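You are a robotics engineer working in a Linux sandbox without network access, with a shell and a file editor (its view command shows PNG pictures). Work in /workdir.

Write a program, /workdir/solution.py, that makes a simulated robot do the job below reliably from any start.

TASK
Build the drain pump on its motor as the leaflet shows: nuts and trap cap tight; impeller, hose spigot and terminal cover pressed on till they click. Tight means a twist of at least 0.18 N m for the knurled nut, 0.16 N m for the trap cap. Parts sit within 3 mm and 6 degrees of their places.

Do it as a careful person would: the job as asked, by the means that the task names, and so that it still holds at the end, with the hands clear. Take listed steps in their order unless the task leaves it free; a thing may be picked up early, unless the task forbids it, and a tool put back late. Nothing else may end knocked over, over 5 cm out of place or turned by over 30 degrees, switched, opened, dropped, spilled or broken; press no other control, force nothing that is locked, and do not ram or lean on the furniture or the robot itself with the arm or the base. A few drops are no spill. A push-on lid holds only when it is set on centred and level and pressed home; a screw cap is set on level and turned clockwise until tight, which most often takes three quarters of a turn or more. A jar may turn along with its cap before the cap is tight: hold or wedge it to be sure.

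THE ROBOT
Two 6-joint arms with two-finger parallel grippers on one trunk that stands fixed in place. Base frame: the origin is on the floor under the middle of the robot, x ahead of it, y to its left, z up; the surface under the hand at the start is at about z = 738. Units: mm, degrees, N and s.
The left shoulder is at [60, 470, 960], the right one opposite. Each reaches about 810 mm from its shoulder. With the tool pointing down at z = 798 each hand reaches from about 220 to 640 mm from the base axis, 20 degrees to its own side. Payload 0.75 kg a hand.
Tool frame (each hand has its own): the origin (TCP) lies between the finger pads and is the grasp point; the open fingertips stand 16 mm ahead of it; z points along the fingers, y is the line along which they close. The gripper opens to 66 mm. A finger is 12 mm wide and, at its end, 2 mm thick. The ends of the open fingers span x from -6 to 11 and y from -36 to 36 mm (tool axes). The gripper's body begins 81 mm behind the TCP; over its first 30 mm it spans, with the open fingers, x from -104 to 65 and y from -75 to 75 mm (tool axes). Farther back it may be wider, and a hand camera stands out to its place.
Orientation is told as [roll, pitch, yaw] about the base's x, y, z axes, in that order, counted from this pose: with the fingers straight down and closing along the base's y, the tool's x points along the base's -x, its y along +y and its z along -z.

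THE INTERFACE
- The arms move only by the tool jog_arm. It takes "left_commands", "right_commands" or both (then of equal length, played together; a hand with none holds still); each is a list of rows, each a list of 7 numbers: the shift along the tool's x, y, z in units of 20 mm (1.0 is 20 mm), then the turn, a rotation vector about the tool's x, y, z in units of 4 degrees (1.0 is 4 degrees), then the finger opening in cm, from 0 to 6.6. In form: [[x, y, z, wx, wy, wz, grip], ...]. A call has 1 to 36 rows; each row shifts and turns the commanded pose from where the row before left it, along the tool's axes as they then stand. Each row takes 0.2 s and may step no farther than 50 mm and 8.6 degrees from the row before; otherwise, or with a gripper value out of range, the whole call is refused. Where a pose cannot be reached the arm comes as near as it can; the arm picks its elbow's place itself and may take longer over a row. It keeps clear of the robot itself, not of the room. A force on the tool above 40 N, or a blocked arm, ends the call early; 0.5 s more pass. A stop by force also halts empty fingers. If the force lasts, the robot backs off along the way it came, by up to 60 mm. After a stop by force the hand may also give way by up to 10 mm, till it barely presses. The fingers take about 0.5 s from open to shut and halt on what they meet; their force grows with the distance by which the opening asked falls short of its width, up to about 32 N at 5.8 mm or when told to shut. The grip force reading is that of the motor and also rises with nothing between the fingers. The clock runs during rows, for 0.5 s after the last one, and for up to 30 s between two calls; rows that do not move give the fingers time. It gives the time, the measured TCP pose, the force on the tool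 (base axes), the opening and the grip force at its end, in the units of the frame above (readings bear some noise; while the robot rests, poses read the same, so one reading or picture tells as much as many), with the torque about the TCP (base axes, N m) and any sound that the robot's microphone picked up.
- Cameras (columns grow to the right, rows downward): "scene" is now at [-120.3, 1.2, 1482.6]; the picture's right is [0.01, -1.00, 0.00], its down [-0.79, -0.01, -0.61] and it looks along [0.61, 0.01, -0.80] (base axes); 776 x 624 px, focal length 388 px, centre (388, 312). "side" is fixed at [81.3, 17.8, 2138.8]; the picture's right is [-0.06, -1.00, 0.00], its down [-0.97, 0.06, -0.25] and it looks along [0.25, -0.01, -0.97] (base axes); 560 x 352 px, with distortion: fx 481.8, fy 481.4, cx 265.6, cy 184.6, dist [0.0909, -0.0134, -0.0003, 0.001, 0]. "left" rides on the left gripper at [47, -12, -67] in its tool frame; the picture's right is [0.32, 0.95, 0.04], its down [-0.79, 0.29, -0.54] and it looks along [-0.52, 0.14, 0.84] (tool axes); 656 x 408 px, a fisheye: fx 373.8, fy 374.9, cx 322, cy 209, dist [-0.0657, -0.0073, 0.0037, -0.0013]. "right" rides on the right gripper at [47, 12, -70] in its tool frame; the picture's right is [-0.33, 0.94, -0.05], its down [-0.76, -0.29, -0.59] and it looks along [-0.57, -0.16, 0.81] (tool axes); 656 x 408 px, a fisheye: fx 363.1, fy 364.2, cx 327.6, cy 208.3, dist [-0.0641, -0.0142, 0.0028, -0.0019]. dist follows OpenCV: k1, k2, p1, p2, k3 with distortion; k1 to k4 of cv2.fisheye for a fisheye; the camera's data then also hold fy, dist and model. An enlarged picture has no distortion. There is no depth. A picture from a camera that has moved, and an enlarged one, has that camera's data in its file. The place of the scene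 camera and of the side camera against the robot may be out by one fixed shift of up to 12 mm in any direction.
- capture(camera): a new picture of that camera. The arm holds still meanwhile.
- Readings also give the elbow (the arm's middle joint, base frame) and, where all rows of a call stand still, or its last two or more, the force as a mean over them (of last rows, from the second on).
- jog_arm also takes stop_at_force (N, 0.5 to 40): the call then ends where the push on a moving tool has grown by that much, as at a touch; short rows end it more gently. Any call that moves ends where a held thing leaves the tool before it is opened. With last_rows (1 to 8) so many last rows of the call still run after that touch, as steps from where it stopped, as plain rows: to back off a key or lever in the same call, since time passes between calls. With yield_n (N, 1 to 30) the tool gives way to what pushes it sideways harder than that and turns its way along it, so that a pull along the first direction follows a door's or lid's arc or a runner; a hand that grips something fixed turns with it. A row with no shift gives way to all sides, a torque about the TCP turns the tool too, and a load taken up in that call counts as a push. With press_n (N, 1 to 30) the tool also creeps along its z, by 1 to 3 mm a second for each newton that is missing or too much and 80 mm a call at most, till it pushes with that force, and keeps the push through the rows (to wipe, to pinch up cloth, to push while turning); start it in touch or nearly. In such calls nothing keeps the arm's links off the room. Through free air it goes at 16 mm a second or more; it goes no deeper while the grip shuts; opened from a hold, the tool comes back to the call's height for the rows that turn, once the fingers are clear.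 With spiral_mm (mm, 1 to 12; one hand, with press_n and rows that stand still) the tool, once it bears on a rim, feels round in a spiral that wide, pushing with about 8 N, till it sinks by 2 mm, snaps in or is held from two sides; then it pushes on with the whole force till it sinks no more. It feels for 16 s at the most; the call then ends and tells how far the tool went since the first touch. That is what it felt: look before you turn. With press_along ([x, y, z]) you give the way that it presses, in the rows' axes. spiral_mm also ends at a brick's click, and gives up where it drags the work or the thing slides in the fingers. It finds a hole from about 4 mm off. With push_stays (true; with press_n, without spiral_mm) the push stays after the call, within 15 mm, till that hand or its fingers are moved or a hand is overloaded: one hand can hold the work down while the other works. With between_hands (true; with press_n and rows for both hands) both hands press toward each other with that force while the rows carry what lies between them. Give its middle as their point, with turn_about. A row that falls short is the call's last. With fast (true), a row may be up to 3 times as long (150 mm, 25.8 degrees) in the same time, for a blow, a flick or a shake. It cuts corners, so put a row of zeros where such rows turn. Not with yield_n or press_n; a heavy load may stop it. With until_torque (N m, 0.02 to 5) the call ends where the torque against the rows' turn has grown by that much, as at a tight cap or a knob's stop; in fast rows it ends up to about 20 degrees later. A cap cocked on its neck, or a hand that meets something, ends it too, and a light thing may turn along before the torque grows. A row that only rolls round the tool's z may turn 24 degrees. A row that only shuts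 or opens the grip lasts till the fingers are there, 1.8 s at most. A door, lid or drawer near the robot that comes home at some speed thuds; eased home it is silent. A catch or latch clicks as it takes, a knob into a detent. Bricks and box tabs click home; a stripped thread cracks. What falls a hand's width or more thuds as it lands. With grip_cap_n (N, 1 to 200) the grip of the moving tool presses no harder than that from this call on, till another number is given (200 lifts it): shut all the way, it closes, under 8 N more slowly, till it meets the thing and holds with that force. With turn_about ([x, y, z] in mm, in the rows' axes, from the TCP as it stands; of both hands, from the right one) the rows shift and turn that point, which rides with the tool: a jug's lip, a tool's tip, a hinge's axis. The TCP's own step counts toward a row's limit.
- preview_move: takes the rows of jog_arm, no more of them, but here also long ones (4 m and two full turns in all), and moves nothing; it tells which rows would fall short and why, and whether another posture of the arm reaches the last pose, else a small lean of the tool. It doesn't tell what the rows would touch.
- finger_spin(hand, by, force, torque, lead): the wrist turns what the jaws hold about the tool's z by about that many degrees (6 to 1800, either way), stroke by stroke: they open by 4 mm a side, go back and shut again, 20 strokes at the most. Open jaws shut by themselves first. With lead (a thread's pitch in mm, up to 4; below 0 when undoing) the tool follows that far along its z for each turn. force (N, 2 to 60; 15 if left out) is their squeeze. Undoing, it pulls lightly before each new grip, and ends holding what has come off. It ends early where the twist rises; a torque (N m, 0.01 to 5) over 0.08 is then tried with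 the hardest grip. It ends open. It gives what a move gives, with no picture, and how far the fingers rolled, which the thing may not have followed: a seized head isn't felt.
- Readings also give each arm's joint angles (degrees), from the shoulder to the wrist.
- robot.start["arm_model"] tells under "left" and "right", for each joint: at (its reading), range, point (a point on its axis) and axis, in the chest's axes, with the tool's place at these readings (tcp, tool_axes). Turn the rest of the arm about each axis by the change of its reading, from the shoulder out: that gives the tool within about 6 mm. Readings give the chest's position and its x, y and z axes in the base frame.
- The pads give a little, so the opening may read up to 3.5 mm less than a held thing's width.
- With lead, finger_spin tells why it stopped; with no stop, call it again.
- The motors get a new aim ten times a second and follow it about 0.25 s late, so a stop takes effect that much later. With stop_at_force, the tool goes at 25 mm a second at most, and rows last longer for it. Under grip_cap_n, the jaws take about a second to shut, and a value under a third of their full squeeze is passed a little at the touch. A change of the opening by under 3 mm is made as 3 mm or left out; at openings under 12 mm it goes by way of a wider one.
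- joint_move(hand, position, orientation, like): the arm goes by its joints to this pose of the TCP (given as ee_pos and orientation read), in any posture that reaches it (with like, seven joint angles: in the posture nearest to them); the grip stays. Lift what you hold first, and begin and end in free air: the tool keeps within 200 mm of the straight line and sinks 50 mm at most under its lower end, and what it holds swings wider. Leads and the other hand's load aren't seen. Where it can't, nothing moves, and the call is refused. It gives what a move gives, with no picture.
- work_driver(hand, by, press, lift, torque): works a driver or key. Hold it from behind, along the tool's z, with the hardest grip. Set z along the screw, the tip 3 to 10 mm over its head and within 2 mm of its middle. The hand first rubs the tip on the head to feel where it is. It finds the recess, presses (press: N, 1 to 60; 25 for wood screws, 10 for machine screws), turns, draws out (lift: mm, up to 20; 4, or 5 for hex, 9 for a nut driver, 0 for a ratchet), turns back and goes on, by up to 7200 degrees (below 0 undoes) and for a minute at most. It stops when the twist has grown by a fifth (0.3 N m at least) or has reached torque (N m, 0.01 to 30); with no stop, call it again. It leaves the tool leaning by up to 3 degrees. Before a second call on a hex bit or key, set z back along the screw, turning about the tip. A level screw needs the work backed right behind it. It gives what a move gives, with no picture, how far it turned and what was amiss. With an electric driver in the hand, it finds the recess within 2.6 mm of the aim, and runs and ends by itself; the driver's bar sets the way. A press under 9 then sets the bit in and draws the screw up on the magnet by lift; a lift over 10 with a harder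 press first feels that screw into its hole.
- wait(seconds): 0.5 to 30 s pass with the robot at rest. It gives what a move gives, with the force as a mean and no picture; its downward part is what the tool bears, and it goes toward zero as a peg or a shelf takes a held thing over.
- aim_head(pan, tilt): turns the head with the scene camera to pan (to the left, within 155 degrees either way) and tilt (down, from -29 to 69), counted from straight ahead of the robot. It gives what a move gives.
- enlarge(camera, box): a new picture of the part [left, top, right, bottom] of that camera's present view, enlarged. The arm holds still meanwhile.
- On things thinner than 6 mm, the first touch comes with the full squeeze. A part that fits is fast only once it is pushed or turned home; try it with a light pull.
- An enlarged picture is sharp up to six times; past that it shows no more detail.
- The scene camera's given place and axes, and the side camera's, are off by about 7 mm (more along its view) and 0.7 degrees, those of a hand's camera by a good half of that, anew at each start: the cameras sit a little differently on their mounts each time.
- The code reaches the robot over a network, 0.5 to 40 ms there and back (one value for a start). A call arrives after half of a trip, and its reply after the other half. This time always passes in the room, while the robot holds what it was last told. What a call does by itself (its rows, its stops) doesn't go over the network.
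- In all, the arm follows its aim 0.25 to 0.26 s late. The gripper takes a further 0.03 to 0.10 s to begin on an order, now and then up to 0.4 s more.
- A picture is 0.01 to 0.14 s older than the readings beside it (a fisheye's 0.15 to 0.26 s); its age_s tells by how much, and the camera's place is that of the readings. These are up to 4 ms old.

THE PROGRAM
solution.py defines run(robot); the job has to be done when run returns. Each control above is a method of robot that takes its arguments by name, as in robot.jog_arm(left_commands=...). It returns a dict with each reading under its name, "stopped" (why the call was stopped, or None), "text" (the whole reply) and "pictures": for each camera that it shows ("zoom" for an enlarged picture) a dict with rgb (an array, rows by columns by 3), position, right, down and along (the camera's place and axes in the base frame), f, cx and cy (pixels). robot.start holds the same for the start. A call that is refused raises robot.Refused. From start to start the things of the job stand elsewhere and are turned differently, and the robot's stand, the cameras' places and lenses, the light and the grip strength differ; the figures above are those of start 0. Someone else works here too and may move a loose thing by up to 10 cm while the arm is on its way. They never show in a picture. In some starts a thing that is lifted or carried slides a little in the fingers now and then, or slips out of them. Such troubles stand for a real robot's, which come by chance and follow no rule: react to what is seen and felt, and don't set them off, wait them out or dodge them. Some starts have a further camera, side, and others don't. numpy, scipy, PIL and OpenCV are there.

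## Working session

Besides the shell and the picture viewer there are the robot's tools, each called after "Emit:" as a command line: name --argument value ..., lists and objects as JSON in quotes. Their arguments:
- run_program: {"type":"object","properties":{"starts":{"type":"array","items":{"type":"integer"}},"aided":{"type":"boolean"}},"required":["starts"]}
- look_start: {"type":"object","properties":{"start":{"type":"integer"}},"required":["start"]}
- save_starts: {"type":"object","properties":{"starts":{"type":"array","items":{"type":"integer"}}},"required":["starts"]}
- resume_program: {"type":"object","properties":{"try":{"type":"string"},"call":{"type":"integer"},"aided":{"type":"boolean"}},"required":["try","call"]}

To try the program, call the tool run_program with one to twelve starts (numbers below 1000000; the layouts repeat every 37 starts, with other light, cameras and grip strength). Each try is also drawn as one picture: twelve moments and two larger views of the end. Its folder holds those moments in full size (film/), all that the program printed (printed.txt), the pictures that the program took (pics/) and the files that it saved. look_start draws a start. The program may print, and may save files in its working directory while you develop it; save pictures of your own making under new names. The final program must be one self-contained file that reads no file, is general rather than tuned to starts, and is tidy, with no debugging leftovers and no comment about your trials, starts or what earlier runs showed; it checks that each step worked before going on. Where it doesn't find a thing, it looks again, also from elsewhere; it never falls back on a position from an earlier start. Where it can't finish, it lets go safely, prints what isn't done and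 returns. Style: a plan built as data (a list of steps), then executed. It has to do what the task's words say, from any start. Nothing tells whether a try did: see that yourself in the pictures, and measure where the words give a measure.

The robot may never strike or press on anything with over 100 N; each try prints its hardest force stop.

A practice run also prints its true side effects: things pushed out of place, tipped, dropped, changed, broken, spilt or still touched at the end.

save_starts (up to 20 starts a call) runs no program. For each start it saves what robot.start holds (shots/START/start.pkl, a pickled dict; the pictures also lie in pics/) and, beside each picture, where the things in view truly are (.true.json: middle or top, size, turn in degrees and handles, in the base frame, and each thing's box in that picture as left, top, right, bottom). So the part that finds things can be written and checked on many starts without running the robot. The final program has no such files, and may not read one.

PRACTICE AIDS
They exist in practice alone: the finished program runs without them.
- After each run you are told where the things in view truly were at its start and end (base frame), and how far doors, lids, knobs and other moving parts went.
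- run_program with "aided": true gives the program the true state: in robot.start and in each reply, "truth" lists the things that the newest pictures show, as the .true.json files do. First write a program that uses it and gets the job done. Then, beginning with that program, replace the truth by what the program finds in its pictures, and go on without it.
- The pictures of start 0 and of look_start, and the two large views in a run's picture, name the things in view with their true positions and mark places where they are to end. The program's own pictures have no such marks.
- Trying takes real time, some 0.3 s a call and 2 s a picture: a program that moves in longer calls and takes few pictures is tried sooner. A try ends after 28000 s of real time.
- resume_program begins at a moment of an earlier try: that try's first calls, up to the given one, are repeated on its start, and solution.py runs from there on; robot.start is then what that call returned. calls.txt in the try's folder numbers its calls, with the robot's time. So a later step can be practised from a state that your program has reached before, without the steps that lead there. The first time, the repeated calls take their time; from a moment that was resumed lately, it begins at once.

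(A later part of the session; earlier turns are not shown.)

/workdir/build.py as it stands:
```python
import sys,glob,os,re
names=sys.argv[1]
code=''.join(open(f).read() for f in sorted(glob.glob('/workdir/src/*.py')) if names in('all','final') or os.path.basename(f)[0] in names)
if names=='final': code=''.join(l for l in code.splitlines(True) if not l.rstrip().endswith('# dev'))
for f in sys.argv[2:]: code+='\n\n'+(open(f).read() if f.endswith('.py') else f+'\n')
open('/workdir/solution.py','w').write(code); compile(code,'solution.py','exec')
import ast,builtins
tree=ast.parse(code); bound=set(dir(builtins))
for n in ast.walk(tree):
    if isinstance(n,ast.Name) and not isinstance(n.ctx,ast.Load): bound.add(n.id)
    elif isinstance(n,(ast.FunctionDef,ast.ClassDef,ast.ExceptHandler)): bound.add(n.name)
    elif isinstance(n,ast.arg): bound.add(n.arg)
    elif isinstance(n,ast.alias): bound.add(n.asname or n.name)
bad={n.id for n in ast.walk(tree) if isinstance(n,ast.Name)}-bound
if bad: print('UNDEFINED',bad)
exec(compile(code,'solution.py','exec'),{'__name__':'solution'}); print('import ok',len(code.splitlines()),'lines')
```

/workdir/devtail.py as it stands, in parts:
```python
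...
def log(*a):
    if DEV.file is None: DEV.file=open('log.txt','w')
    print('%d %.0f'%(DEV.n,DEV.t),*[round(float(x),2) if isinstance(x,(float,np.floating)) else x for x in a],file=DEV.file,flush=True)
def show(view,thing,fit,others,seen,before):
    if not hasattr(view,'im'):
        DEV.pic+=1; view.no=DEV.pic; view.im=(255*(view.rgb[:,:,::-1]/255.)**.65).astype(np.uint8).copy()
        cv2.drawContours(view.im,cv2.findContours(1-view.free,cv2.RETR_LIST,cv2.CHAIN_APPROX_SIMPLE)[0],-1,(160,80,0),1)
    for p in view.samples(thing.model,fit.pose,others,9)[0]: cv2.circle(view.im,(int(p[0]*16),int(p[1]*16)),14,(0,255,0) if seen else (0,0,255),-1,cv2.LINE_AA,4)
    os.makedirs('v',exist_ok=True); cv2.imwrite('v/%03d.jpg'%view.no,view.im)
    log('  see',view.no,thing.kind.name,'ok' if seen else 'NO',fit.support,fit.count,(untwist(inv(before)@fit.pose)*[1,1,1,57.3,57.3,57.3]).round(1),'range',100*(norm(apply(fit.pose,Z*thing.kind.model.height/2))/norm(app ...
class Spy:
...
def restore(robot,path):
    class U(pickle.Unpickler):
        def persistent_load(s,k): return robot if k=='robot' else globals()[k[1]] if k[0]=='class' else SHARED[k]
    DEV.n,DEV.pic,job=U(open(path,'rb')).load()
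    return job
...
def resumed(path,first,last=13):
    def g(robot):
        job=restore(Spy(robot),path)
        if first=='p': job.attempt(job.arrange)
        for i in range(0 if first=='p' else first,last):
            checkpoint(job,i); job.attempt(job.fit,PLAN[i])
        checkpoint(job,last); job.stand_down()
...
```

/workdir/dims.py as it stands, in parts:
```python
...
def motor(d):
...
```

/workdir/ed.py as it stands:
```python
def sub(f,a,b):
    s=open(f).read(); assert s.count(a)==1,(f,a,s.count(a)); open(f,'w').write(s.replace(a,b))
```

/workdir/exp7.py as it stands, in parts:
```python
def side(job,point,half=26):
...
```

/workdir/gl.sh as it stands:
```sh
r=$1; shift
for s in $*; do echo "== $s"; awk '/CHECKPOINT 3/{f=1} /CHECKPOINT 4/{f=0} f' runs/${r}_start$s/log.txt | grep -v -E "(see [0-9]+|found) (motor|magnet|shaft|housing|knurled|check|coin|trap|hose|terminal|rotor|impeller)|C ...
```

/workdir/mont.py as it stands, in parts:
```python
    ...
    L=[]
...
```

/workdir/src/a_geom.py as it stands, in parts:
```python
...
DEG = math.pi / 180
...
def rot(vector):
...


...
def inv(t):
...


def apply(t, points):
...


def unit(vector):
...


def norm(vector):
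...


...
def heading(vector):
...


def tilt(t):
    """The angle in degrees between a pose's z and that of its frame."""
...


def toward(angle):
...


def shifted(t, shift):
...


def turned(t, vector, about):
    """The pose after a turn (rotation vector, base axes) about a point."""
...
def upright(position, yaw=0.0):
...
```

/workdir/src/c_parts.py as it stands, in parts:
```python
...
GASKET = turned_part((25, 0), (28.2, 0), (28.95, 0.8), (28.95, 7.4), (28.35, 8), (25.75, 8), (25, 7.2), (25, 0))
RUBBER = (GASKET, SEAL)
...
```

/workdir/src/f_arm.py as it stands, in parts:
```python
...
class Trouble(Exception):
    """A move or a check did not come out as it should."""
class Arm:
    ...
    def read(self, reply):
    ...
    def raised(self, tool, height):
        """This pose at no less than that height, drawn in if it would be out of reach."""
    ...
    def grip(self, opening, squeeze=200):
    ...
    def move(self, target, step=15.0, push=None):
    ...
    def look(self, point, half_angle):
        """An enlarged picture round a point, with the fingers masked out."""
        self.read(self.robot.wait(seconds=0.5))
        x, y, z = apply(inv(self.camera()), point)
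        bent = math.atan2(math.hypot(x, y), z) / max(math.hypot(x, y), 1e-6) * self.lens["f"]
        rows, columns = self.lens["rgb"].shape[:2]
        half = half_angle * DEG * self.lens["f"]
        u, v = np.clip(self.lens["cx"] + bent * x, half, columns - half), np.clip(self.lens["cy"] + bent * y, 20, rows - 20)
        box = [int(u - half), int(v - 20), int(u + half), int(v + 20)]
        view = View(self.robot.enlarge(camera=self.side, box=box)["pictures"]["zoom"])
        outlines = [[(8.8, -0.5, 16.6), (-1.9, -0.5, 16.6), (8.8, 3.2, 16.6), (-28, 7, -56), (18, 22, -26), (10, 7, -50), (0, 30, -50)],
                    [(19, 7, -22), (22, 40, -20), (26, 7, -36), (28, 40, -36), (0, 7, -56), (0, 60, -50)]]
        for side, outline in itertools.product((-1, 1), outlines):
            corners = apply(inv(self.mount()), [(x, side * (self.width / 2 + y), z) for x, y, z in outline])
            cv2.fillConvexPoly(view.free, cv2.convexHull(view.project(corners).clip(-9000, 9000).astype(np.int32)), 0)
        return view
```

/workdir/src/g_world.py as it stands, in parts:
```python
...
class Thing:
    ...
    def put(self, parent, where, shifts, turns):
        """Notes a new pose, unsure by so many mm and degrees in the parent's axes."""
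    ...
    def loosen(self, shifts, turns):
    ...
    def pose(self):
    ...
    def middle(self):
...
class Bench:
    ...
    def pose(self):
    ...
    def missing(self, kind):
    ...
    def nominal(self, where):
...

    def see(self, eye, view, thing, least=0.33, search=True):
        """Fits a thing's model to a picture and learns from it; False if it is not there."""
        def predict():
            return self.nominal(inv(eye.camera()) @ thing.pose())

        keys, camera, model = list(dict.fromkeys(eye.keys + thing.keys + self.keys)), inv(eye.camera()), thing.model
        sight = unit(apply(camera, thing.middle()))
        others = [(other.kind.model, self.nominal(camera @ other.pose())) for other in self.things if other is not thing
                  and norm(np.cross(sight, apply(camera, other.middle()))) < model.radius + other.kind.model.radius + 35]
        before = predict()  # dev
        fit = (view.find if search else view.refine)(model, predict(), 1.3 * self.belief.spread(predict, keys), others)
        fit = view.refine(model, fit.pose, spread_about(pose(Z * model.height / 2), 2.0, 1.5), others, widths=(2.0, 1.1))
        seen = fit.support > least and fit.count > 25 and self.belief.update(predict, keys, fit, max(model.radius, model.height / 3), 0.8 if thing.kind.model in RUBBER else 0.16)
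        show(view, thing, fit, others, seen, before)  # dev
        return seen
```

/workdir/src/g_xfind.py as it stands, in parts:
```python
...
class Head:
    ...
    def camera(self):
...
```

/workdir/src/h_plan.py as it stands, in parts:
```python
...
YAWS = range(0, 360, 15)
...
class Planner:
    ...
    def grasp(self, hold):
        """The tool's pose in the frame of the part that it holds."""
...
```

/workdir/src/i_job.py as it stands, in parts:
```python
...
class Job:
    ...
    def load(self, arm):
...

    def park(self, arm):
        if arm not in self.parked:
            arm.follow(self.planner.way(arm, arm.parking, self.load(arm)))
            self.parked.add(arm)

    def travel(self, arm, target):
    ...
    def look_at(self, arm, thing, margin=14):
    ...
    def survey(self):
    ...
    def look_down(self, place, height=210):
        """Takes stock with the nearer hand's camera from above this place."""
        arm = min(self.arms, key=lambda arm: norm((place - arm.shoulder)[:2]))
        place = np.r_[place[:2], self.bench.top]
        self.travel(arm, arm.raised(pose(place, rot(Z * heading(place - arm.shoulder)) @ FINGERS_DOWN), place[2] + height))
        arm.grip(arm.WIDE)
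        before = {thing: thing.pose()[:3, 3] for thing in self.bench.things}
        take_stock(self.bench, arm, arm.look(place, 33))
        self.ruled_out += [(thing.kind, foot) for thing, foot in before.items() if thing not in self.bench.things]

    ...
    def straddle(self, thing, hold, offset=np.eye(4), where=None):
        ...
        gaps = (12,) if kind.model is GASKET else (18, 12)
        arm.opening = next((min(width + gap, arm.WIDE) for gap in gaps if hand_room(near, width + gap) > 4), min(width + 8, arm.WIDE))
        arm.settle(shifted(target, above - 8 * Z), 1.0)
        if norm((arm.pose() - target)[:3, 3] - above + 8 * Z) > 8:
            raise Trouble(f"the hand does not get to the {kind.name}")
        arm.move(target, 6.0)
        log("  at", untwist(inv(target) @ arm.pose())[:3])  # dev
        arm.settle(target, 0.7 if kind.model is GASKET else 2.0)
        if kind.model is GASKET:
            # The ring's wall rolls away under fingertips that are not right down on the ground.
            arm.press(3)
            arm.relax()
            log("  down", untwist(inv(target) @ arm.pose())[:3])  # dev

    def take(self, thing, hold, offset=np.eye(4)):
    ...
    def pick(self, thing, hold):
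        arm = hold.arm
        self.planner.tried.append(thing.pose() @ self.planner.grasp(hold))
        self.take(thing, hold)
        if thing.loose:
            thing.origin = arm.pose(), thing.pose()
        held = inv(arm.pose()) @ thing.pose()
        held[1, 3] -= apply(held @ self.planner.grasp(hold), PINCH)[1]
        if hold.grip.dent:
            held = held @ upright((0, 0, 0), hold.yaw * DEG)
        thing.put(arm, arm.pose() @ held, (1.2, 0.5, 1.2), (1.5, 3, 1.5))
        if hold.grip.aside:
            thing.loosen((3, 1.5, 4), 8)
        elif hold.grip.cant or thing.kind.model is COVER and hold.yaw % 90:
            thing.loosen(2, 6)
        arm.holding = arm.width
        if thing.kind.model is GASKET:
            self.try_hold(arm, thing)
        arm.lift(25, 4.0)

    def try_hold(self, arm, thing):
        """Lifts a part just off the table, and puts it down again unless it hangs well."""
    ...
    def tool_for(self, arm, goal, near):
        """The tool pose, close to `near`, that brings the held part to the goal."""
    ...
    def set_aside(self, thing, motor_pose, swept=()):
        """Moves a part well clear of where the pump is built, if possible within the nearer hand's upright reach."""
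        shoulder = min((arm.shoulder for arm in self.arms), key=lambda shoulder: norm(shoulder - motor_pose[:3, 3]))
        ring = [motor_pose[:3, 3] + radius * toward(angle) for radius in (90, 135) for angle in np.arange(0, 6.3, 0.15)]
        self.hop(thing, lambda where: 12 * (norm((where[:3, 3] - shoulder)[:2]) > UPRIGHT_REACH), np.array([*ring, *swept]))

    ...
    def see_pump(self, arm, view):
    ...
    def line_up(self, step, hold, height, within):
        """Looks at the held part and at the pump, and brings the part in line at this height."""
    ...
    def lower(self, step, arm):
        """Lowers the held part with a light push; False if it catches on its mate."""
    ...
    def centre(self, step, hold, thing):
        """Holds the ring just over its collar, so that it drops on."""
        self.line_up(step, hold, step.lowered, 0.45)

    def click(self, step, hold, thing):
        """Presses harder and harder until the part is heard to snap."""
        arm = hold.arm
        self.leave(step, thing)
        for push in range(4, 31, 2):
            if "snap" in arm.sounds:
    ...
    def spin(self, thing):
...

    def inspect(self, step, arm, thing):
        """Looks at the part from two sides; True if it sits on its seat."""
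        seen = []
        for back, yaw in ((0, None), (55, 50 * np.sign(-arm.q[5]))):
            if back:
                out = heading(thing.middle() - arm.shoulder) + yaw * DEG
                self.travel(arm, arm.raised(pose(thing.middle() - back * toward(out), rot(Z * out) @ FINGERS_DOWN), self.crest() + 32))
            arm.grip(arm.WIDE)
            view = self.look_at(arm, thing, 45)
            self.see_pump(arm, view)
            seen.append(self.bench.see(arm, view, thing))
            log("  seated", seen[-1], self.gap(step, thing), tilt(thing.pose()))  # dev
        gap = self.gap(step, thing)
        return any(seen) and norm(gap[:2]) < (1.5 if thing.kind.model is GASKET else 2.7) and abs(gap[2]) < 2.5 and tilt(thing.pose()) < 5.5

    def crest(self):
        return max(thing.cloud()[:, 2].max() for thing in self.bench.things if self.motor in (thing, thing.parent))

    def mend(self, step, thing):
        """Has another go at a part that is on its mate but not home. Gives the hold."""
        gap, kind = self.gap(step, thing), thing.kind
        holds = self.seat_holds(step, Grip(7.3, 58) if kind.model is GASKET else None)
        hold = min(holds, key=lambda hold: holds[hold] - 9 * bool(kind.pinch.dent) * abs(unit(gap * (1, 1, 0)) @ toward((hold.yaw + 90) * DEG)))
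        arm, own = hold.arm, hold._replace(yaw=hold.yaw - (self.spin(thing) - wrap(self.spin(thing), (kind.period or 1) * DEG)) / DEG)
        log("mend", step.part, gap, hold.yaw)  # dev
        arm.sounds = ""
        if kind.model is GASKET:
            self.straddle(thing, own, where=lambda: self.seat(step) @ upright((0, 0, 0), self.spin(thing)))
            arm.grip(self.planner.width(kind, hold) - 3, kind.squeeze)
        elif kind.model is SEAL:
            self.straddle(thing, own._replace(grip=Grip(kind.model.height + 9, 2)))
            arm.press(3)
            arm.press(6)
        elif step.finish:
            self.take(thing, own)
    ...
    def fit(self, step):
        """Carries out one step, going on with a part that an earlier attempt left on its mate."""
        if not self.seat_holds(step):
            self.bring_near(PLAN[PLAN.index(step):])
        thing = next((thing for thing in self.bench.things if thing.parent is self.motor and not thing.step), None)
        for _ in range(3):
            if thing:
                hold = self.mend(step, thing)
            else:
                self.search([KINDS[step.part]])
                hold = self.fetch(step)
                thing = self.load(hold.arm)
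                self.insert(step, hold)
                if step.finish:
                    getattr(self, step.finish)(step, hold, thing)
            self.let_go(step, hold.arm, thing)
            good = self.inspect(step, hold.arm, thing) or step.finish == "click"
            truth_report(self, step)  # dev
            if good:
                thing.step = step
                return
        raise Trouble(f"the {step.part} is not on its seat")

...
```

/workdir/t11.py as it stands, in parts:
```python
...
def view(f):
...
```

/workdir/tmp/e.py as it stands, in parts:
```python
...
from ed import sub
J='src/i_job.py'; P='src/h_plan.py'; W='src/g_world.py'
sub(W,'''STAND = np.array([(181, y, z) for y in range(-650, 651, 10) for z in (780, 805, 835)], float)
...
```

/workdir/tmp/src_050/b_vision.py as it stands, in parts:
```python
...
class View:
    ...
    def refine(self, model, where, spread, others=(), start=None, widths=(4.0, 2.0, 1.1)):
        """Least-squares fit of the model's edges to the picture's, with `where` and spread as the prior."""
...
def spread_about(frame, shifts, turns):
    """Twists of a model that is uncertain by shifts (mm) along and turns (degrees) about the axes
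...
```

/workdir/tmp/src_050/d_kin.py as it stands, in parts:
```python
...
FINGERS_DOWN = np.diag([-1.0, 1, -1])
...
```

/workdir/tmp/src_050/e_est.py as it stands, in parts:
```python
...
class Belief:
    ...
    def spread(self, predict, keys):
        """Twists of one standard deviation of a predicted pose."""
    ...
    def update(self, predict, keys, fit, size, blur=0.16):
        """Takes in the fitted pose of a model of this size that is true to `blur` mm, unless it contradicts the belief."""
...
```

View /workdir/tmp/g.png

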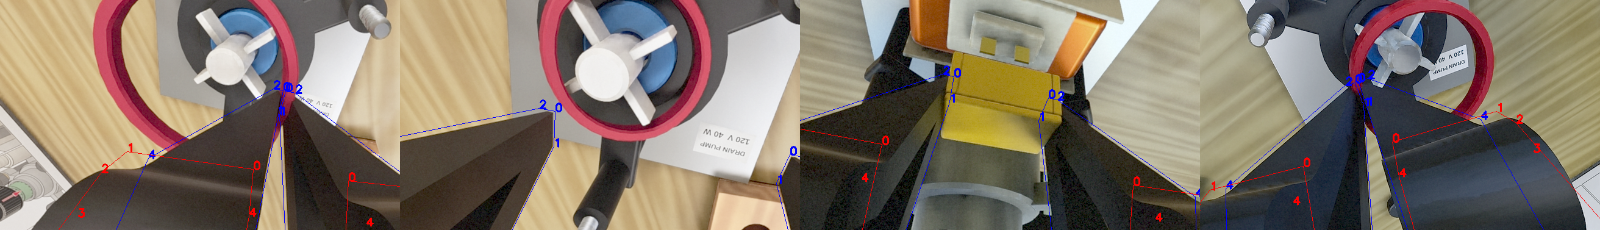

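```bash
cd /workdir && cp -r src tmp/src_057 && python - <<'E'
from ed import sub
sub('src/f_arm.py',"""(18, 22, -26), (10, 7, -50), (0, 30, -50)],
                    [(19, 7, -22), (22, 40, -20), (26, 7, -36), (28, 40, -36), (0, 7, -56), (0, 60, -50)]]""",
"""(18.6, 25, -34), (10, 7, -50), (0, 30, -50)],
                    [(19, 8, -34), (19.5, 28, -34), (21, 30, -39), (21, 30, -46), (20, 8, -44), (0, 8, -56), (0, 44, -56)]]""")
s=open('src/g_world.py').read()
i=s.index("    def see(self")
s=s[:i]+'''    def sighted(self, eye, thing):
        """A function that gives the thing's pose before this eye, and the keys of all that it depends on."""
        return lambda: self.nominal(inv(eye.camera()) @ thing.pose()), list(dict.fromkeys(eye.keys + thing.keys + self.keys))

    def match(self, eye, view, thing, search=True):
        """Fits a thing's model to a picture, near where it is thought to be."""
        (predict, keys), camera, model = self.sighted(eye, thing), inv(eye.camera()), thing.model
        sight = unit(apply(camera, thing.middle()))
        others = [(other.kind.model, self.nominal(camera @ other.pose())) for other in self.things if other is not thing
                  and norm(np.cross(sight, apply(camera, other.middle()))) < model.radius + other.kind.model.radius + 35]
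        self.shown = others, predict()  # dev
        fit = (view.find if search else view.refine)(model, predict(), 1.3 * self.belief.spread(predict, keys), others)
        return view.refine(model, fit.pose, spread_about(pose(Z * model.height / 2), 2.0, 1.5), others, widths=(2.0, 1.1))

    def see(self, eye, view, thing, least=0.33, search=True):
        """Learns from a picture of a thing; False if it is not there."""
        fit, model = self.match(eye, view, thing, search), thing.kind.model
        seen = fit.support > least and fit.count > 25 and self.belief.update(
            *self.sighted(eye, thing), fit, max(model.radius, model.height / 3), 0.8 if model in RUBBER else 0.16)
        show(view, thing, fit, self.shown[0], seen, self.shown[1])  # dev
        return seen

    def see_among(self, eye, view, thing, guesses):
        """Sees a thing near whichever of these poses suits the picture best."""
        def support(where):
            thing.put(thing.parent, where, 3, 6)
            return self.match(eye, view, thing).support

        thing.put(thing.parent, max(guesses, key=support), 3, 6)
        return self.see(eye, view, thing)
'''
open('src/g_world.py','w').write(s)
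E
cat src/g_xfind.py
```

```text
# ---------------------------------------------------------------- finding things

class Head:
    """The scene camera."""
    keys = ["head"]

    def __init__(self, robot, belief):
        self.robot, self.belief, self.told = robot, belief, None
        belief.reset("head", 0, np.r_[8, 8, 11, [0.7 * DEG] * 3])

    def camera(self):
        return self.told @ twist(self.belief["head"])

    def look(self):
        """One picture of the whole table, put together from enlarged ones."""
        self.robot.aim_head(pan=0, tilt=53)
        self.robot.wait(seconds=0.5)
        picture = self.robot.capture(camera="scene")["pictures"]["scene"]
        whole = View(picture)
        self.told, (width, height) = whole.told, whole.size // 3 + 3
        bottom = int(min(whole.project(apply(inv(whole.told), (170, 0, 738)))[1], whole.size[1]))
        boxes = [[int(left), int(top), int(left + width), int(top + height)] for left in np.linspace(0, whole.size[0] - width, 3)
                 for top in (max(bottom - 1.5 * height, 0), bottom - height)]
        return stitched(picture, boxes[0][1], bottom, [self.robot.enlarge(camera="scene", box=box)["pictures"]["zoom"] for box in boxes])


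def stitched(picture, top, bottom, tiles):
    """Those rows of the picture at three times its size, with the tiles laid over it."""
    result = dict(picture, f=3 * picture["f"], cx=3 * picture["cx"], cy=3 * (picture["cy"] - top),
                  rgb=cv2.resize(picture["rgb"][top:bottom], None, fx=3, fy=3))
    for tile in tiles:
        k = result["f"] / tile["f"]
        move = [[k, 0, result["cx"] - 0.5 - k * (tile["cx"] - 0.5)], [0, k, result["cy"] - 0.5 - k * (tile["cy"] - 0.5)]]
        cv2.warpAffine(tile["rgb"], np.array(move), result["rgb"].shape[1::-1], result["rgb"], borderMode=cv2.BORDER_TRANSPARENT)
    return View(result)


class Chart:
    """A picture's colours laid out on the table's plane, a cell to a millimetre."""
    CORNER, SIZE, FARTHEST = np.array([150, -780]), (780, 1560), 860

    def __init__(self, bench, view, camera):
        self.bench, self.view, self.camera, self.eye = bench, view, camera, camera[:3, 3]
        cells = np.dstack([*np.indices(self.SIZE, np.float32) + self.CORNER[:, None, None], np.full(self.SIZE, bench.top)]).astype(np.float32)
        seen = cv2.transform(cells, inv(camera)[:3])
        pixels = view.project(seen).astype(np.float32)
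        clear = (cv2.remap(view.free, pixels, None, cv2.INTER_NEAREST) > 0) & (seen[..., 2] < 2.2 * (self.eye[2] - bench.top))
        clear &= cells[..., 0] + (self.eye[0] - cells[..., 0]) * (835 - bench.top) / (self.eye[2] - bench.top) > 178
        r, g, b = np.log(cv2.GaussianBlur(cv2.remap(view.rgb, pixels, None, cv2.INTER_LINEAR).astype(np.float32), (0, 0), 0.8) + 8).transpose(2, 0, 1)
        redness, warmth, light = r - g, (r + g) / 2 - b, np.maximum(r, g)
        middle = clear & (warmth > 0.15) & (np.abs(cells[..., 0] - 470) < 230) & (np.abs(cells[..., 1]) < 600)
        middle[0, 0] = True
        red, warm = np.median(redness[middle]), np.median(warmth[middle])
        plain = (middle & (np.abs(redness - red) < 0.12) & (np.abs(warmth - warm) < 0.2)).astype(np.float32)
        self.light = light - (cv2.blur(light * plain, (201, 201)) + 0.01 * np.median(light[middle])) / (cv2.blur(plain, (201, 201)) + 0.01)
        self.colours = np.select(
            [~clear, (b - r > 0.5) & (b - g > 0.22), (redness < -0.27) & (g - b > 0.12), redness > max(0.5, red + 0.27),
             (self.light < -0.75) & (warmth < 0.75 * warm) | (self.light < -1.3), warmth < 0.55 * warm, (warmth > warm + 0.45) & (self.light > -0.6)],
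            [UNSEEN, BLUE, GREEN, RED, BLACK, PALE, YELLOW], WOOD).astype(np.uint8)
        self.wood = self.colours == WOOD
        wide = cv2.morphologyEx(np.uint8(self.colours == BLACK), cv2.MORPH_OPEN, np.ones((1, 161)))
        self.colours[wide > 0] = UNSEEN
        _, patches = cv2.connectedComponents(cv2.morphologyEx(np.uint8(self.wood), cv2.MORPH_OPEN, np.ones((41, 41))))
        boards = np.uint8(np.isin(patches, np.unique(patches[middle])) & (patches > 0))
        self.table = cv2.fillConvexPoly(boards, cv2.convexHull(cv2.findNonZero(boards)), 1) if boards.any() else boards

    def cell(self, points):
        """The cells in front of which these points appear."""
        rays = points - self.eye
        return np.round(self.eye[:2] + rays[..., :2] * (self.bench.top - self.eye[2]) / rays[..., 2:] - self.CORNER).astype(np.int32)

    def cover(self, thing):
        outline = cv2.convexHull(self.cell(thing.cloud())[:, ::-1].copy())
        self.colours[(cv2.dilate(cv2.fillConvexPoly(0 * self.colours, outline, 1), np.ones((5, 5))) > 0) & ~self.wood] = UNSEEN

    def shows(self, points):
        """The share of these points that are in open view."""
        cells = np.clip(self.cell(points), 0, np.subtract(self.SIZE, 1))
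        return np.mean(self.colours[tuple(cells.T)] != UNSEEN)

    def blobs(self, kind, count):
        """The cells that look most like the middle of such a thing, with wood all round it."""
        size = min(int(1.3 * kind.model.radius + 0.35 * kind.model.height), 130)
        if kind.paint == [WOOD]:
            slope = np.hypot(cv2.Sobel(self.light, -1, 1, 0), cv2.Sobel(self.light, -1, 0, 1))
            inner = np.clip(slope - np.percentile(slope[self.wood], 97), 0, 0.3) * 10 * cv2.erode(np.uint8(self.wood), np.ones((15, 15)))
        else:
            inner = np.isin(self.colours, kind.paint[:1] + [colour for colour, *_ in kind.paint[1:]])
            widest = min(int(1.5 * size) + 20 | 1, 115)
            if kind.model is MOTOR:
                inner, widest = np.where(self.colours == PALE, 0.3, inner), 261
            inner = inner * cv2.morphologyEx(np.uint8(~self.wood), cv2.MORPH_TOPHAT, np.ones((widest, widest)))
        inner = inner * self.table
        inner[self.FARTHEST - self.CORNER[0]:] = 0
        mass = cv2.blur(cv2.blur(np.float32(inner), (size, size)), (size, size))
        _, _, boxes, middles = cv2.connectedComponentsWithStats(cv2.dilate(np.uint8(inner > 0), np.ones((5, 5))))
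        cells = [*np.argwhere((mass > 0.04) & (mass >= cv2.dilate(mass, np.ones((size // 2 | 1,) * 2)))),
                 *middles[(boxes[:, 2:4].max(1) > 0.6 * size) & (boxes[:, 2:4].max(1) < 2.6 * size), ::-1].astype(int)]
        merit, found = mass * cv2.blur(np.float32(self.wood | (self.colours == UNSEEN)), (2 * size + 50,) * 2) ** 2, []
        for cell in sorted(cells, key=lambda cell: -merit[tuple(cell)]):
            if merit[tuple(cell)] > 0.012 and all(norm(cell - other) > size / 3 for other in found):
                found.append(cell)
        return found[:count]

    def placed(self, kind, cell, axes):
        """The pose with these axes in which the thing rests on the table and appears at that cell."""
        middle = axes[:, 2] * kind.model.height * self.bench.scale / 2
        height = middle[2] - (kind.model.cloud @ axes[2]).min(initial=0) * self.bench.scale
        ray = np.r_[cell + self.CORNER, self.bench.top] - self.eye
        return pose(self.eye + ray * (1 + height / ray[2]) - middle, axes)

    def match(self, kind, cell, axes, riders):
        """Slides the thing's painted outline round a cell. Gives the best likeness and the pose there."""
        size = math.hypot(kind.model.radius, kind.model.height / 2)
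        step = int(size / 42) + 1
        half, play = int((1.25 * size + 9) / step), int((12 + 0.35 * size) / step)
        grid = (np.indices((2 * half + 1,) * 2).reshape(2, -1).T - half) * step + cell + self.CORNER
        where = self.placed(kind, cell, axes)
        nearest, paint = np.full(len(grid), np.inf), np.full(len(grid), WOOD)
        for part, offset in [(kind, np.eye(4))] + riders:
            eye, points = (apply(inv(where @ offset), p) / self.bench.scale for p in (self.eye, np.c_[grid, 0 * paint + self.bench.top]))
            share = part.model.first_hit(eye, points)
            hit = np.flatnonzero(share < nearest)
            nearest[hit], paint[hit] = share[hit], part.paint[0]
            for colour, normal, beyond in part.paint[1:]:
                paint[hit[(eye + share[hit, None] * (points[hit] - eye)) @ normal > beyond]] = colour
        paint = paint.reshape(2 * half + 1, -1)
        rim = np.abs(cv2.distanceTransform(np.uint8(paint == WOOD), cv2.DIST_L2, 3) - 3.5) < 2.1
        rows, columns = (np.clip(at + step * np.arange(-half - play, half + play + 1), 0, most - 1) for at, most in zip(cell, self.SIZE))
        patch = self.colours[np.ix_(rows, columns)]
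        layers = [(np.select([patch == WOOD, patch == UNSEEN], [0, -0.1], -0.8), rim / rim.sum())]
        layers += [(np.select([patch == WOOD, patch == UNSEEN, patch == colour], [0, 0.55, 1], 0.45), (paint == colour) / (paint != WOOD).sum())
                   for colour in np.unique(paint)[1:]]
        _, best, _, at = cv2.minMaxLoc(sum(cv2.matchTemplate(np.float32(seen), np.float32(shape), cv2.TM_CCORR) for seen, shape in layers))
        return best, self.placed(kind, cell + step * (np.array(at[::-1]) - play), axes)

    def sighting(self, kind, cell, riders=()):
        """The likeness and the pose of such a thing near that cell, by its colours and then by its edges."""
        guesses = []
        for rank, (tip, spin) in enumerate(kind.postures):
            full = 360 if tip % 180 else kind.period or 1
            turns = [rot(Z * yaw * DEG) @ rot(Y * tip * DEG) @ rot(Z * spin * DEG) for yaw in range(0, full, 15)]
            if kind.paint == [WOOD]:
                guesses += [(0.6, self.placed(kind, cell, axes), rank, 11) for axes in turns[:12]]
            else:
                guesses += [(*guess, rank, 2.5) for guess in sorted((self.match(kind, cell, axes, list(riders)) for axes in turns), key=lambda guess: -guess[0])[:3]]
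        least, results = max(0.5, max(guess[0] for guess in guesses) - 0.12), [(-math.inf, 0.0, None)]
        for likeness, where, rank, shift in guesses:
            if likeness > least:
                spread = spread_about(pose(Z * kind.model.height / 2, where[:3, :3].T), (shift, shift, 0), (0, 0, 6))
                start = self.bench.nominal(inv(self.camera) @ where)
                fit = self.view.find(kind.model, start, np.c_[spread, np.r_[inv(start)[:3, 3] * self.bench.doubt, 0, 0, 0]])
                found = self.camera @ fit.pose
                where = self.placed(kind, self.cell(apply(found, Z * kind.model.height / 2)), found[:3, :3])
                results.append((likeness + (fit.support - 0.3) * (fit.count / 150) ** 0.4 - (0.02 if kind in self.bench.fallen else 0.15) * bool(rank), likeness + fit.support, where))
        return max(results, key=lambda result: result[0])[1:]

    def clutter(self):
        """Points on the fronts of the large things that stand on the table and are no part of the job."""
        wood = cv2.morphologyEx(np.uint8(self.wood), cv2.MORPH_OPEN, np.ones((25, 25)))
        table = cv2.erode(self.table, np.ones((81, 81)), borderValue=0)
        bulk = cv2.morphologyEx(np.uint8(~self.wood & (self.colours != UNSEEN)), cv2.MORPH_CLOSE, np.ones((9, 9)))
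        bulk = cv2.morphologyEx(bulk, cv2.MORPH_OPEN, np.ones((25, 25))) & (cv2.blur(np.float32(self.colours == BLACK), (61, 61)) < 0.35)
        points = [np.zeros((0, 3))]
        for cell in np.argwhere((bulk & table)[::12, ::12]) * 12:
            foot = cell + self.CORNER
            way, far = unit(foot - self.eye[:2]), norm(foot - self.eye[:2])
            ray = tuple(np.clip(cell + np.outer(np.arange(-30, 620, 10), way), 0, np.subtract(self.SIZE, 1)).astype(int).T)
            if foot[0] > 480 and abs(foot[1]) < 660 and not bulk[ray][:3].all():
                length = 10 * np.argmax(np.r_[(wood & table)[ray][3:], 1])
                points.append([(*foot, z) for z in self.bench.top + np.arange(0, (self.eye[2] - self.bench.top) * length / (far + length) + 9, 18)])
        return np.vstack(points)

    def ground(self):
        """A grid of places that lie well inside the table's edges."""
        cells = np.argwhere(cv2.erode(self.table, np.ones((61, 61)), borderValue=0)[::12, ::12]) * 12.0
        # The floor in front of the table may have its colour, but is darker.
        light, columns = cv2.blur(self.light, (9, 9)), np.arange(230, 1330, 8)
        steps = (np.clip(light[12:] - light[:-12], 0, 0.35) - 0.15) * (self.colours[12:] == WOOD)
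        for slope in np.linspace(-0.2, 0.2, 81):
            rows = np.clip(np.arange(20, 260, 2)[:, None] + slope * (columns - 780), 0, None).astype(int)
            for row in 26 + 2 * np.flatnonzero(steps[rows, columns].sum(1) > 7):
                cells = cells[cells[:, 0] > row + slope * (cells[:, 1] - 780) + 36]
        return cells + self.CORNER


def take_stock(bench, eye, view, ruled_out=()):
    """Checks the known things against a picture, forgets those that are gone and looks for all that are missing."""
    chart, motor = Chart(bench, view, eye.camera()), bench.motor
    if motor.parent:
        motor.loosen((2, 2, 0), (0, 0, 1))
    if not motor.parent or chart.shows(motor.cloud()) > 0.75 and not bench.see(eye, view, motor, 0.4):
        riders = [(thing.kind, inv(motor.pose()) @ thing.pose()) for thing in bench.things if thing.parent is motor]
        score, where = max([(0, None)] + [chart.sighting(motor.kind, cell, riders) for cell in chart.blobs(motor.kind, 4)], key=lambda found: found[0])
        if score > 1.1:
            bench.rest(motor, where, 30, 5)
        if score <= 1.1 or not bench.see(eye, view, motor):
            raise Trouble("the motor is not in sight")
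        chart = Chart(bench, view, eye.camera())
    for thing in sorted(bench.things, key=lambda thing: (thing.loose, -thing.kind.model.radius)):
        if thing.loose and chart.shows(thing.cloud()) > 0.75 and not bench.see(eye, view, thing, 0.4):
            bench.things.remove(thing)
        else:
            chart.cover(thing)
    for least in (1.4, 1.12):
        sightings = [(*chart.sighting(kind, cell), kind) for kind in KINDS.values() if bench.missing(kind)
                     for cell in chart.blobs(kind, (2 if least > 1.3 else 7) + 2 * bench.missing(kind))]
        for score, where, kind in sorted(sightings, key=lambda found: -found[0]):
            if score > least and bench.missing(kind) and chart.shows(apply(where, kind.model.cloud)) > (0.3 if score > 1.45 else 0.7) \
                    and not any(other is kind and norm(place - where[:3, 3]) < 30 for other, place in ruled_out):
                thing = Thing(kind, bench)
                bench.things.append(thing)
                bench.rest(thing, where, 25, 6)
                bench.see(eye, view, thing, search=False)
                chart.cover(thing)
                log("found", kind.name, score, thing.middle(), tilt(where))  # dev
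    return chart
```

```bash
cd /workdir && grep -h -B1 "seated False" runs/056_*/log.txt runs/050_*/log.txt | grep " see " | awk '{print $5,$6,$7,$8,$9}' | sort | head -20; grep -h -E " see .* NO 0\.[5-9]" runs/056_*/log.txt runs/050_*/log.txt | tr -s ' ' | cut -d' ' -f5- | cut -c1-120 | sort | head -50
```

```text
terminal cover NO 0.83 147
check valve NO 0.87 56 [ 1.7 2.2 -4.8 3.8 -3.5 0. ] range 1.91 Bench 276
coin strainer NO 0.71 76 [ 5.2 1.9 -4.2 1.8 0.2 0.1] range 2.0 Bench 337
gasket ring NO 0.82 217 [-21.2 -14.5 -0. 0.3 0.6 0.2] range -1.81 Bench 968
gasket ring NO 0.84 179 [25.4 -8.6 -0. 1.2 0.1 -0.5] range 1.51 Bench 925
impeller NO 0.73 171 [ 0.2 -0.2 -1.9 -0.4 0.3 -12.5] range 1.58 Arm 124
motor NO 0.73 586 [-0. 0.5 -0. 0.2 -0.3 -4.8] range 0.07 Bench 276
motor NO 0.74 471 [ 0.2 0.7 -0.4 -0.1 0. -2.9] range 0.32 Bench 281
terminal cover NO 0.69 46 [-0.9 1. -0.7 2.9 0. -4.7] range 0.35 Bench 353
terminal cover NO 0.83 147 [-0.9 -1.1 -1.8 -4.9 0.1 0.7] range 0.92 Thing 232
```

```bash
cd /workdir && python - <<'E'
from ed import sub
f='src/i_job.py'
sub(f,"""        self.line_up(step, hold, step.lowered, 0.45)
""","""        self.line_up(step, hold, step.lowered, 0.45)
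        thing.loosen(1, 2)
        support = self.bench.match(hold.arm, self.look_at(hold.arm, thing), thing).support
        log("  support", support)  # dev
        if support < 0.45:
            raise Trouble(f"the {step.part} has caught on the impeller")
""")
s=open(f).read()
i=s.index("    def inspect(self"); j=s.index("    def crest(self")
s=s[:i]+'''    def inspect(self, step, arm, thing):
        """Looks at the part from two sides; True if it sits on its seat."""
        seen, fresh = [], arm in self.parked
        for yaw in (-40, 50):
            if fresh or seen:
                out = heading(thing.middle() - arm.shoulder) + yaw * DEG * (1 if fresh else np.sign(-arm.q[5]))
                self.travel(arm, arm.raised(pose(thing.middle() - 55 * toward(out), rot(Z * out) @ FINGERS_DOWN), self.crest() + 32))
            arm.grip(arm.WIDE)
            view = self.look_at(arm, thing, 45)
            self.see_pump(arm, view)
            seen.append(self.bench.see(arm, view, thing, 0.5 if thing.kind.model is GASKET else 0.33)
                        or self.bench.see_among(arm, view, thing, self.mishaps(step, thing)))
            log("  seated", seen[-1], self.gap(step, thing), tilt(thing.pose()))  # dev
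        if not any(seen):
            self.lose(thing)
        gap = self.gap(step, thing)
        return norm(gap[:2]) < (1.5 if thing.kind.model is GASKET else 2.7) and abs(gap[2]) < 2.5 and tilt(thing.pose()) < 5.5

    def mishaps(self, step, thing):
        """The poses in which a part may have come to rest: on its seat, stuck above it, or propped up at one side."""
        seat, radius = self.seat(step) @ upright((0, 0, 0), self.spin(thing)), thing.kind.model.radius * self.bench.scale
        stuck = [shifted(seat, Z * height) for height in np.arange(0, step.hover - step.seat - 15, 7)]
        return stuck + [turned(seat, toward((yaw - 90) * DEG) * tip * DEG, seat[:3, 3] - radius * toward(yaw * DEG)) for tip in (15, 30) for yaw in YAWS[::3]]

    def lose(self, thing):
        """Looks on the table for a part that does not show on the pump."""
        self.bench.things.remove(thing)
        self.bench.fallen.append(thing.kind)
        self.survey()
        if self.bench.missing(thing.kind):
            self.bench.things.append(thing)
        raise Trouble(f"the {thing.kind.name} does not show on its seat")

'''+s[j:]
open(f,'w').write(s)
sub(f,"""        for _ in range(3):
            if thing:
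                hold = self.mend(step, thing)
""","""        if thing:
            self.inspect(step, self.nearer(thing.middle()), thing)
        for _ in range(3):
            if thing and tilt(thing.pose()) > 18:
                self.set_aside(thing, self.motor.pose())
                thing = None
            if thing:
                hold = self.mend(step, thing)
""")
sub(f,"""        arm = min(self.arms, key=lambda arm: norm((place - arm.shoulder)[:2]))
        place = np.r_[place[:2], self.bench.top]
""","""        arm, place = self.nearer(place), np.r_[place[:2], self.bench.top]
""")
sub(f,"""        shoulder = min((arm.shoulder for arm in self.arms), key=lambda shoulder: norm(shoulder - motor_pose[:3, 3]))
""","""        shoulder = self.nearer(motor_pose[:3, 3]).shoulder
""")
sub(f,"""    def park(self, arm):
""","""    def nearer(self, place):
        return min(self.arms, key=lambda arm: norm((place - arm.shoulder)[:2]))

    def park(self, arm):
""")
sub(f,"""        if thing.kind.model is GASKET:
            self.try_hold(arm, thing)
""","""        if thing.kind.model is GASKET and from_table:
            self.try_hold(arm, thing)
""")
sub(f,"""        arm = hold.arm
        self.planner.tried.append(thing.pose() @ self.planner.grasp(hold))
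        self.take(thing, hold)
        if thing.loose:
""","""        arm, from_table = hold.arm, thing.loose
        self.planner.tried.append(thing.pose() @ self.planner.grasp(hold))
        self.take(thing, hold)
        if from_table:
""")
sub(f,"""        if kind.model is GASKET:
            # The ring's wall rolls""","""        if kind.model is GASKET and tilt(thing.pose()) < 18:
            # The ring's wall rolls""")
E
cat > exp12.py <<'E'
# force a snag of the gasket on the first insertion
_seat=Job.seat; _centre=Job.centre; _insert=Job.insert; _let=Job.let_go
SN=types.SimpleNamespace(on=False,count=0)
def seat(self,step,height=None):
    T=_seat(self,step,height)
    if SN.on and height is not None and height<100: T=shifted(T,SN.off)
    return T
def insert(self,step,hold):
    if step.part=='gasket ring' and SN.count<1:
        SN.count+=1
        arm=hold.arm; thing=self.load(arm)
        self.travel(arm, arm.raised(self.seat(step, step.hover + 6) @ self.planner.grasp(hold), 0))
        self.line_up(step, hold, step.hover, 1.2)
        off=unit(arm.pose()[:3,0]*(1,1,0))*7
        arm.move(shifted(arm.pose(),off),3.)
        arm.move(self.tool_for(arm,shifted(self.seat(step,66),off),arm.pose()),4.)
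        self.lower(step,arm)
        return
    _insert(self,step,hold)
def centre(self,step,hold,thing):
    if SN.count==1:
        SN.count+=1
        try: _centre(self,step,hold,thing)
        except Trouble as t: log('IGNORED',t)
    else: _centre(self,step,hold,thing)
Job.insert=insert; Job.centre=centre
E
python build.py all devtail.py exp12.py "run=guarded(resumed('/workdir/runs/056_start11/cp/3.pkl',3,4))"; grep "CHECKPOINT 3" runs/056_start{11,10,7}/log.txt
```

```text
import ok 2022 lines
runs/056_start11/log.txt:226 365 CHECKPOINT 3 call 226
runs/056_start10/log.txt:237 389 CHECKPOINT 3 call 237
runs/056_start7/log.txt:185 294 CHECKPOINT 3 call 185
```

```bash
cd /workdir && python - <<'E'
from ed import sub
sub('devtail.py',"job=restore(Spy(robot),path)","job=restore(Spy(robot),path.replace('startK','start'+os.getcwd().split('start')[-1]))")
E
python build.py all devtail.py exp12.py "run=guarded(resumed('/workdir/runs/056_startK/cp/3.pkl',3,4))"
```

```text
import ok 2022 lines
```

Emit:
resume_program --try "056_start11" --call 226 --aided true

```text
start 11: the program ran to its end; ended at 464 s after 76 calls; force stops 0; side effects: none; picture: runs/058_start11/film.png
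truly, at the start (base frame, mm): pump motor middle [497.0, 7.0, 792.0], turned -15.0 degrees; magnet rotor middle [269.0, 163.0, 765.0], turned -166.0 degrees; shaft seal middle [333.0, 71.0, 739.0]; gasket ring middle [510.0, 427.0, 735.0]; pump housing middle [493.0, 241.0, 771.0], turned 178.0 degrees; check valve middle [324.0, -220.0, 745.0], turned -144.0 degrees; coin strainer middle [347.0, -88.0, 752.0], turned 25.0 degrees; impeller middle [571.0, -221.0, 743.0], turned -168.0 degrees; knurled nut middle [306.0, 150.0, 739.0], turned -115.0 degrees; knurled nut middle [319.0, -138.0, 739.0], turned -96.0 degrees; knurled nut middle [418.0, 466.0, 739.0], turned -78.0 degrees; hose spigot middle [457.0, -321.0, 748.0], turned -89.0 degrees; trap cap middle [414.0, -176.0, 746.0], turned 113.0 degrees; terminal cover middle [498.0, -190.0, 741.0], turned 144.0 degrees; rotor block middle [356.0, 269.0, 741.0], turned -114.0 degrees
truly, at the end (base frame, mm): pump motor middle [388.0, 126.0, 792.0], turned -25.0 degrees; magnet rotor middle [394.0, 138.0, 782.0], turned 171.0 degrees; shaft seal middle [392.0, 138.0, 792.0]; gasket ring middle [393.0, 139.0, 792.0]; pump housing middle [308.0, 419.0, 771.0], turned -120.0 degrees; check valve middle [324.0, -220.0, 745.0], turned -144.0 degrees; coin strainer middle [347.0, -88.0, 752.0], turned 25.0 degrees; impeller middle [394.0, 138.0, 817.0], turned -160.0 degrees; knurled nut middle [407.0, 371.0, 739.0], turned -131.0 degrees; knurled nut middle [319.0, -138.0, 739.0], turned -96.0 degrees; knurled nut middle [418.0, 466.0, 739.0], turned -78.0 degrees; hose spigot middle [457.0, -321.0, 748.0], turned -89.0 degrees; trap cap middle [414.0, -176.0, 746.0], turned 113.0 degrees; terminal cover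 middle [498.0, -190.0, 741.0], turned 144.0 degrees; rotor block middle [356.0, 283.0, 741.0], turned -110.0 degrees
Trouble: the gasket ring does not hang well.
```

Emit:
resume_program --try "056_start7" --call 185 --aided true

```text
start 7: the program ran to its end; ended at 537 s after 228 calls; force stops 0; side effects: none; picture: runs/059_start7/film.png
truly, at the start (base frame, mm): pump motor middle [490.0, 81.0, 796.0], turned -74.0 degrees; magnet rotor middle [287.0, 134.0, 771.0], turned -116.0 degrees; shaft seal middle [458.0, 471.0, 747.0]; gasket ring middle [341.0, 351.0, 743.0]; pump housing middle [558.0, 288.0, 777.0], turned 93.0 degrees; check valve middle [504.0, -279.0, 752.0], turned -107.0 degrees; coin strainer middle [486.0, -394.0, 759.0], turned 131.0 degrees; impeller middle [355.0, 462.0, 750.0], turned 141.0 degrees; knurled nut middle [299.0, -12.0, 747.0], turned -173.0 degrees; knurled nut middle [325.0, -143.0, 747.0], turned -36.0 degrees; knurled nut middle [361.0, -471.0, 747.0], turned 124.0 degrees; hose spigot middle [399.0, -138.0, 756.0], turned -19.0 degrees; trap cap middle [237.0, -373.0, 754.0], turned -104.0 degrees; terminal cover middle [562.0, -141.0, 749.0], turned 163.0 degrees; rotor block middle [334.0, 247.0, 749.0], turned -50.0 degrees
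truly, at the end (base frame, mm): pump motor middle [416.0, 122.0, 796.0], turned -45.0 degrees; magnet rotor middle [425.0, 131.0, 787.0], turned -148.0 degrees; shaft seal middle [424.0, 131.0, 797.0]; gasket ring middle [419.0, 228.0, 748.0]; pump housing middle [558.0, 288.0, 777.0], turned 93.0 degrees; check valve middle [504.0, -279.0, 752.0], turned -107.0 degrees; coin strainer middle [486.0, -394.0, 759.0], turned 131.0 degrees; impeller middle [425.0, 131.0, 820.0], turned 89.0 degrees; knurled nut middle [299.0, -12.0, 747.0], turned -173.0 degrees; knurled nut middle [325.0, -143.0, 747.0], turned -36.0 degrees; knurled nut middle [361.0, -471.0, 747.0], turned 124.0 degrees; hose spigot middle [399.0, -138.0, 756.0], turned -19.0 degrees; trap cap middle [237.0, -373.0, 754.0], turned -104.0 degrees; terminal cover middle [562.0, -141.0, 749.0], turned 163.0 degrees; rotor block middle [334.0, 247.0, 749.0], turned -50.0 degrees
Trouble: the gasket ring does not show on its seat.
Trouble: the gasket ring does not show on its seat.
Trouble: the gasket ring does not show on its seat.
Trouble: the gasket ring does not show on its seat.
Trouble: the gasket ring does not show on its seat.
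Trouble: the gasket ring does not show on its seat.
Trouble: the gasket ring does not show on its seat.
EXC Trouble('too many attempts have failed')
```

```bash
cd /workdir && N=50 ./gl.sh 058 11 | cut -c1-900; N=40 ./gl.sh 059 7 | cut -c1-1000; ls runs/059_start7/v | head -12 | tr '\n' ' '
```

```text
== 11
take left 0 315; see 39 0.69; settle 1 [ 0.0 -1.0 0.4]; settle 0 [ 0.0 0.3 -0.7]; down [0.3 0.2 0.7]; width 1.9 4.2 0.1; see 40 0.47; held [ 8.5 -24.2 23.4] [ 7.9 -15.0 -54.7];TROUBLE the does not hang well; see 41 0.85; see 42 0.52
take left 0 345; see 43 0.53; settle 1 [-0.2 0.0 0.2 ]; settle 0 [-0.2 -0.1 -0.5]; down [-0.4 -0.0 0.8]; width 2.2 4.2 1.1; see 44 0.6; held [ 3.1 -27.2 22.3] [ 2.2 -9.5 -56.4]; see 45 0.56; held [ 2.8 -27.1 23.4 ] [ 1.4 -10.3 -56.3]; settle 1 [ 0.5 -0.2 -0.1]; lowered [ 0.4 -0.3 2.9] 0.5; see 46 0.35; held [ 3.2 -27.3 22.6] [ 6.4 -8.7 -56.2]; settle 3 [-0.4 -0.0 0.3]; support 0.6; see 47 0.71; seated True [-0.9 0.5 0.2] 1.41; see 48 0.68; seated True [-0.9 0.5 0.2] 1.29; TRUTH [-0.9 0.5 -0.7] ;
== 7
take left 0 330; see 33 0.77; settle 1 [-0.5 0.0 -0.9]; settle 3 [-0.0 0.2 0.0]; down [0.9 0.0 0.8]; width 2.3 3.9 0.2; see 34 0.65; held [ -0.8 -25.8 16.3] [ 10.6 1. -56.2]; see 35 NO 0.6 522 [-6.7 -1.4 1.4 -0.8 8.3 0.2; see 35 0.66; held [ 5.7 -27.0 16.4] [ 2.5 1.6 -57.2]; settle 1 [-0.9 -0.3 -0.3]; lowered [-1.7 -0.1 8.1] 0.32; see 36 0.46; held [ 7.7 -27.6 14.3] [ 1.3 4.9 -57.0]; settle 6 [-0.7 0.0 0.7]; support 0.66; see 37 NO 0.1 670 [ 0.9 -4.5 1.4 3.8 -1. -0. ; see 37 NO 0.2 857 [-8.4 5.9 -2. -0.6 0.7 0. ; seated False [-0.0 -0.0 28. ] 0.07; see 38 NO 0.1 730 [-10.9 -2.8 -3.8 -20.4 6.7 -0. ; see 38 NO 0.2 390 [ 1.7 -2.6 -7.5 -9.4 7.4 -0. ; seated False [-0.0 0.9 7.4] 15.07;TROUBLE the does not show on its seat; MOVED [419.0, 228.0, 748.0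] ; see 41 NO 0.1 613 [-6.8 1. -1. 13.1 9.3 -0.1; see 41 NO 0.2 638 [-5.5 3. 1. 12.7 -2.4 0.1; seated False [-0.0 0.9 7.4] 15.09; see 42 NO 0.2 461 [ 2.2 -2.2 -6.6 -6.7 4.7 -0. ; see 42 NO 0.2 608 [-7.3 -2.6 -0.8 0.3 -2.6 -0. ; seated False [ 0.6
033.jpg 034.jpg 035.jpg 036.jpg 037.jpg 038.jpg 039.jpg 040.jpg 041.jpg 042.jpg 043.jpg 044.jpg 
```

```bash
cd /workdir && V=runs/059_start7/v; python mont.py 3 440 $V/034.jpg $V/035.jpg $V/036.jpg $V/037.jpg $V/038.jpg $V/040.jpg
```

```text
(no output)
```

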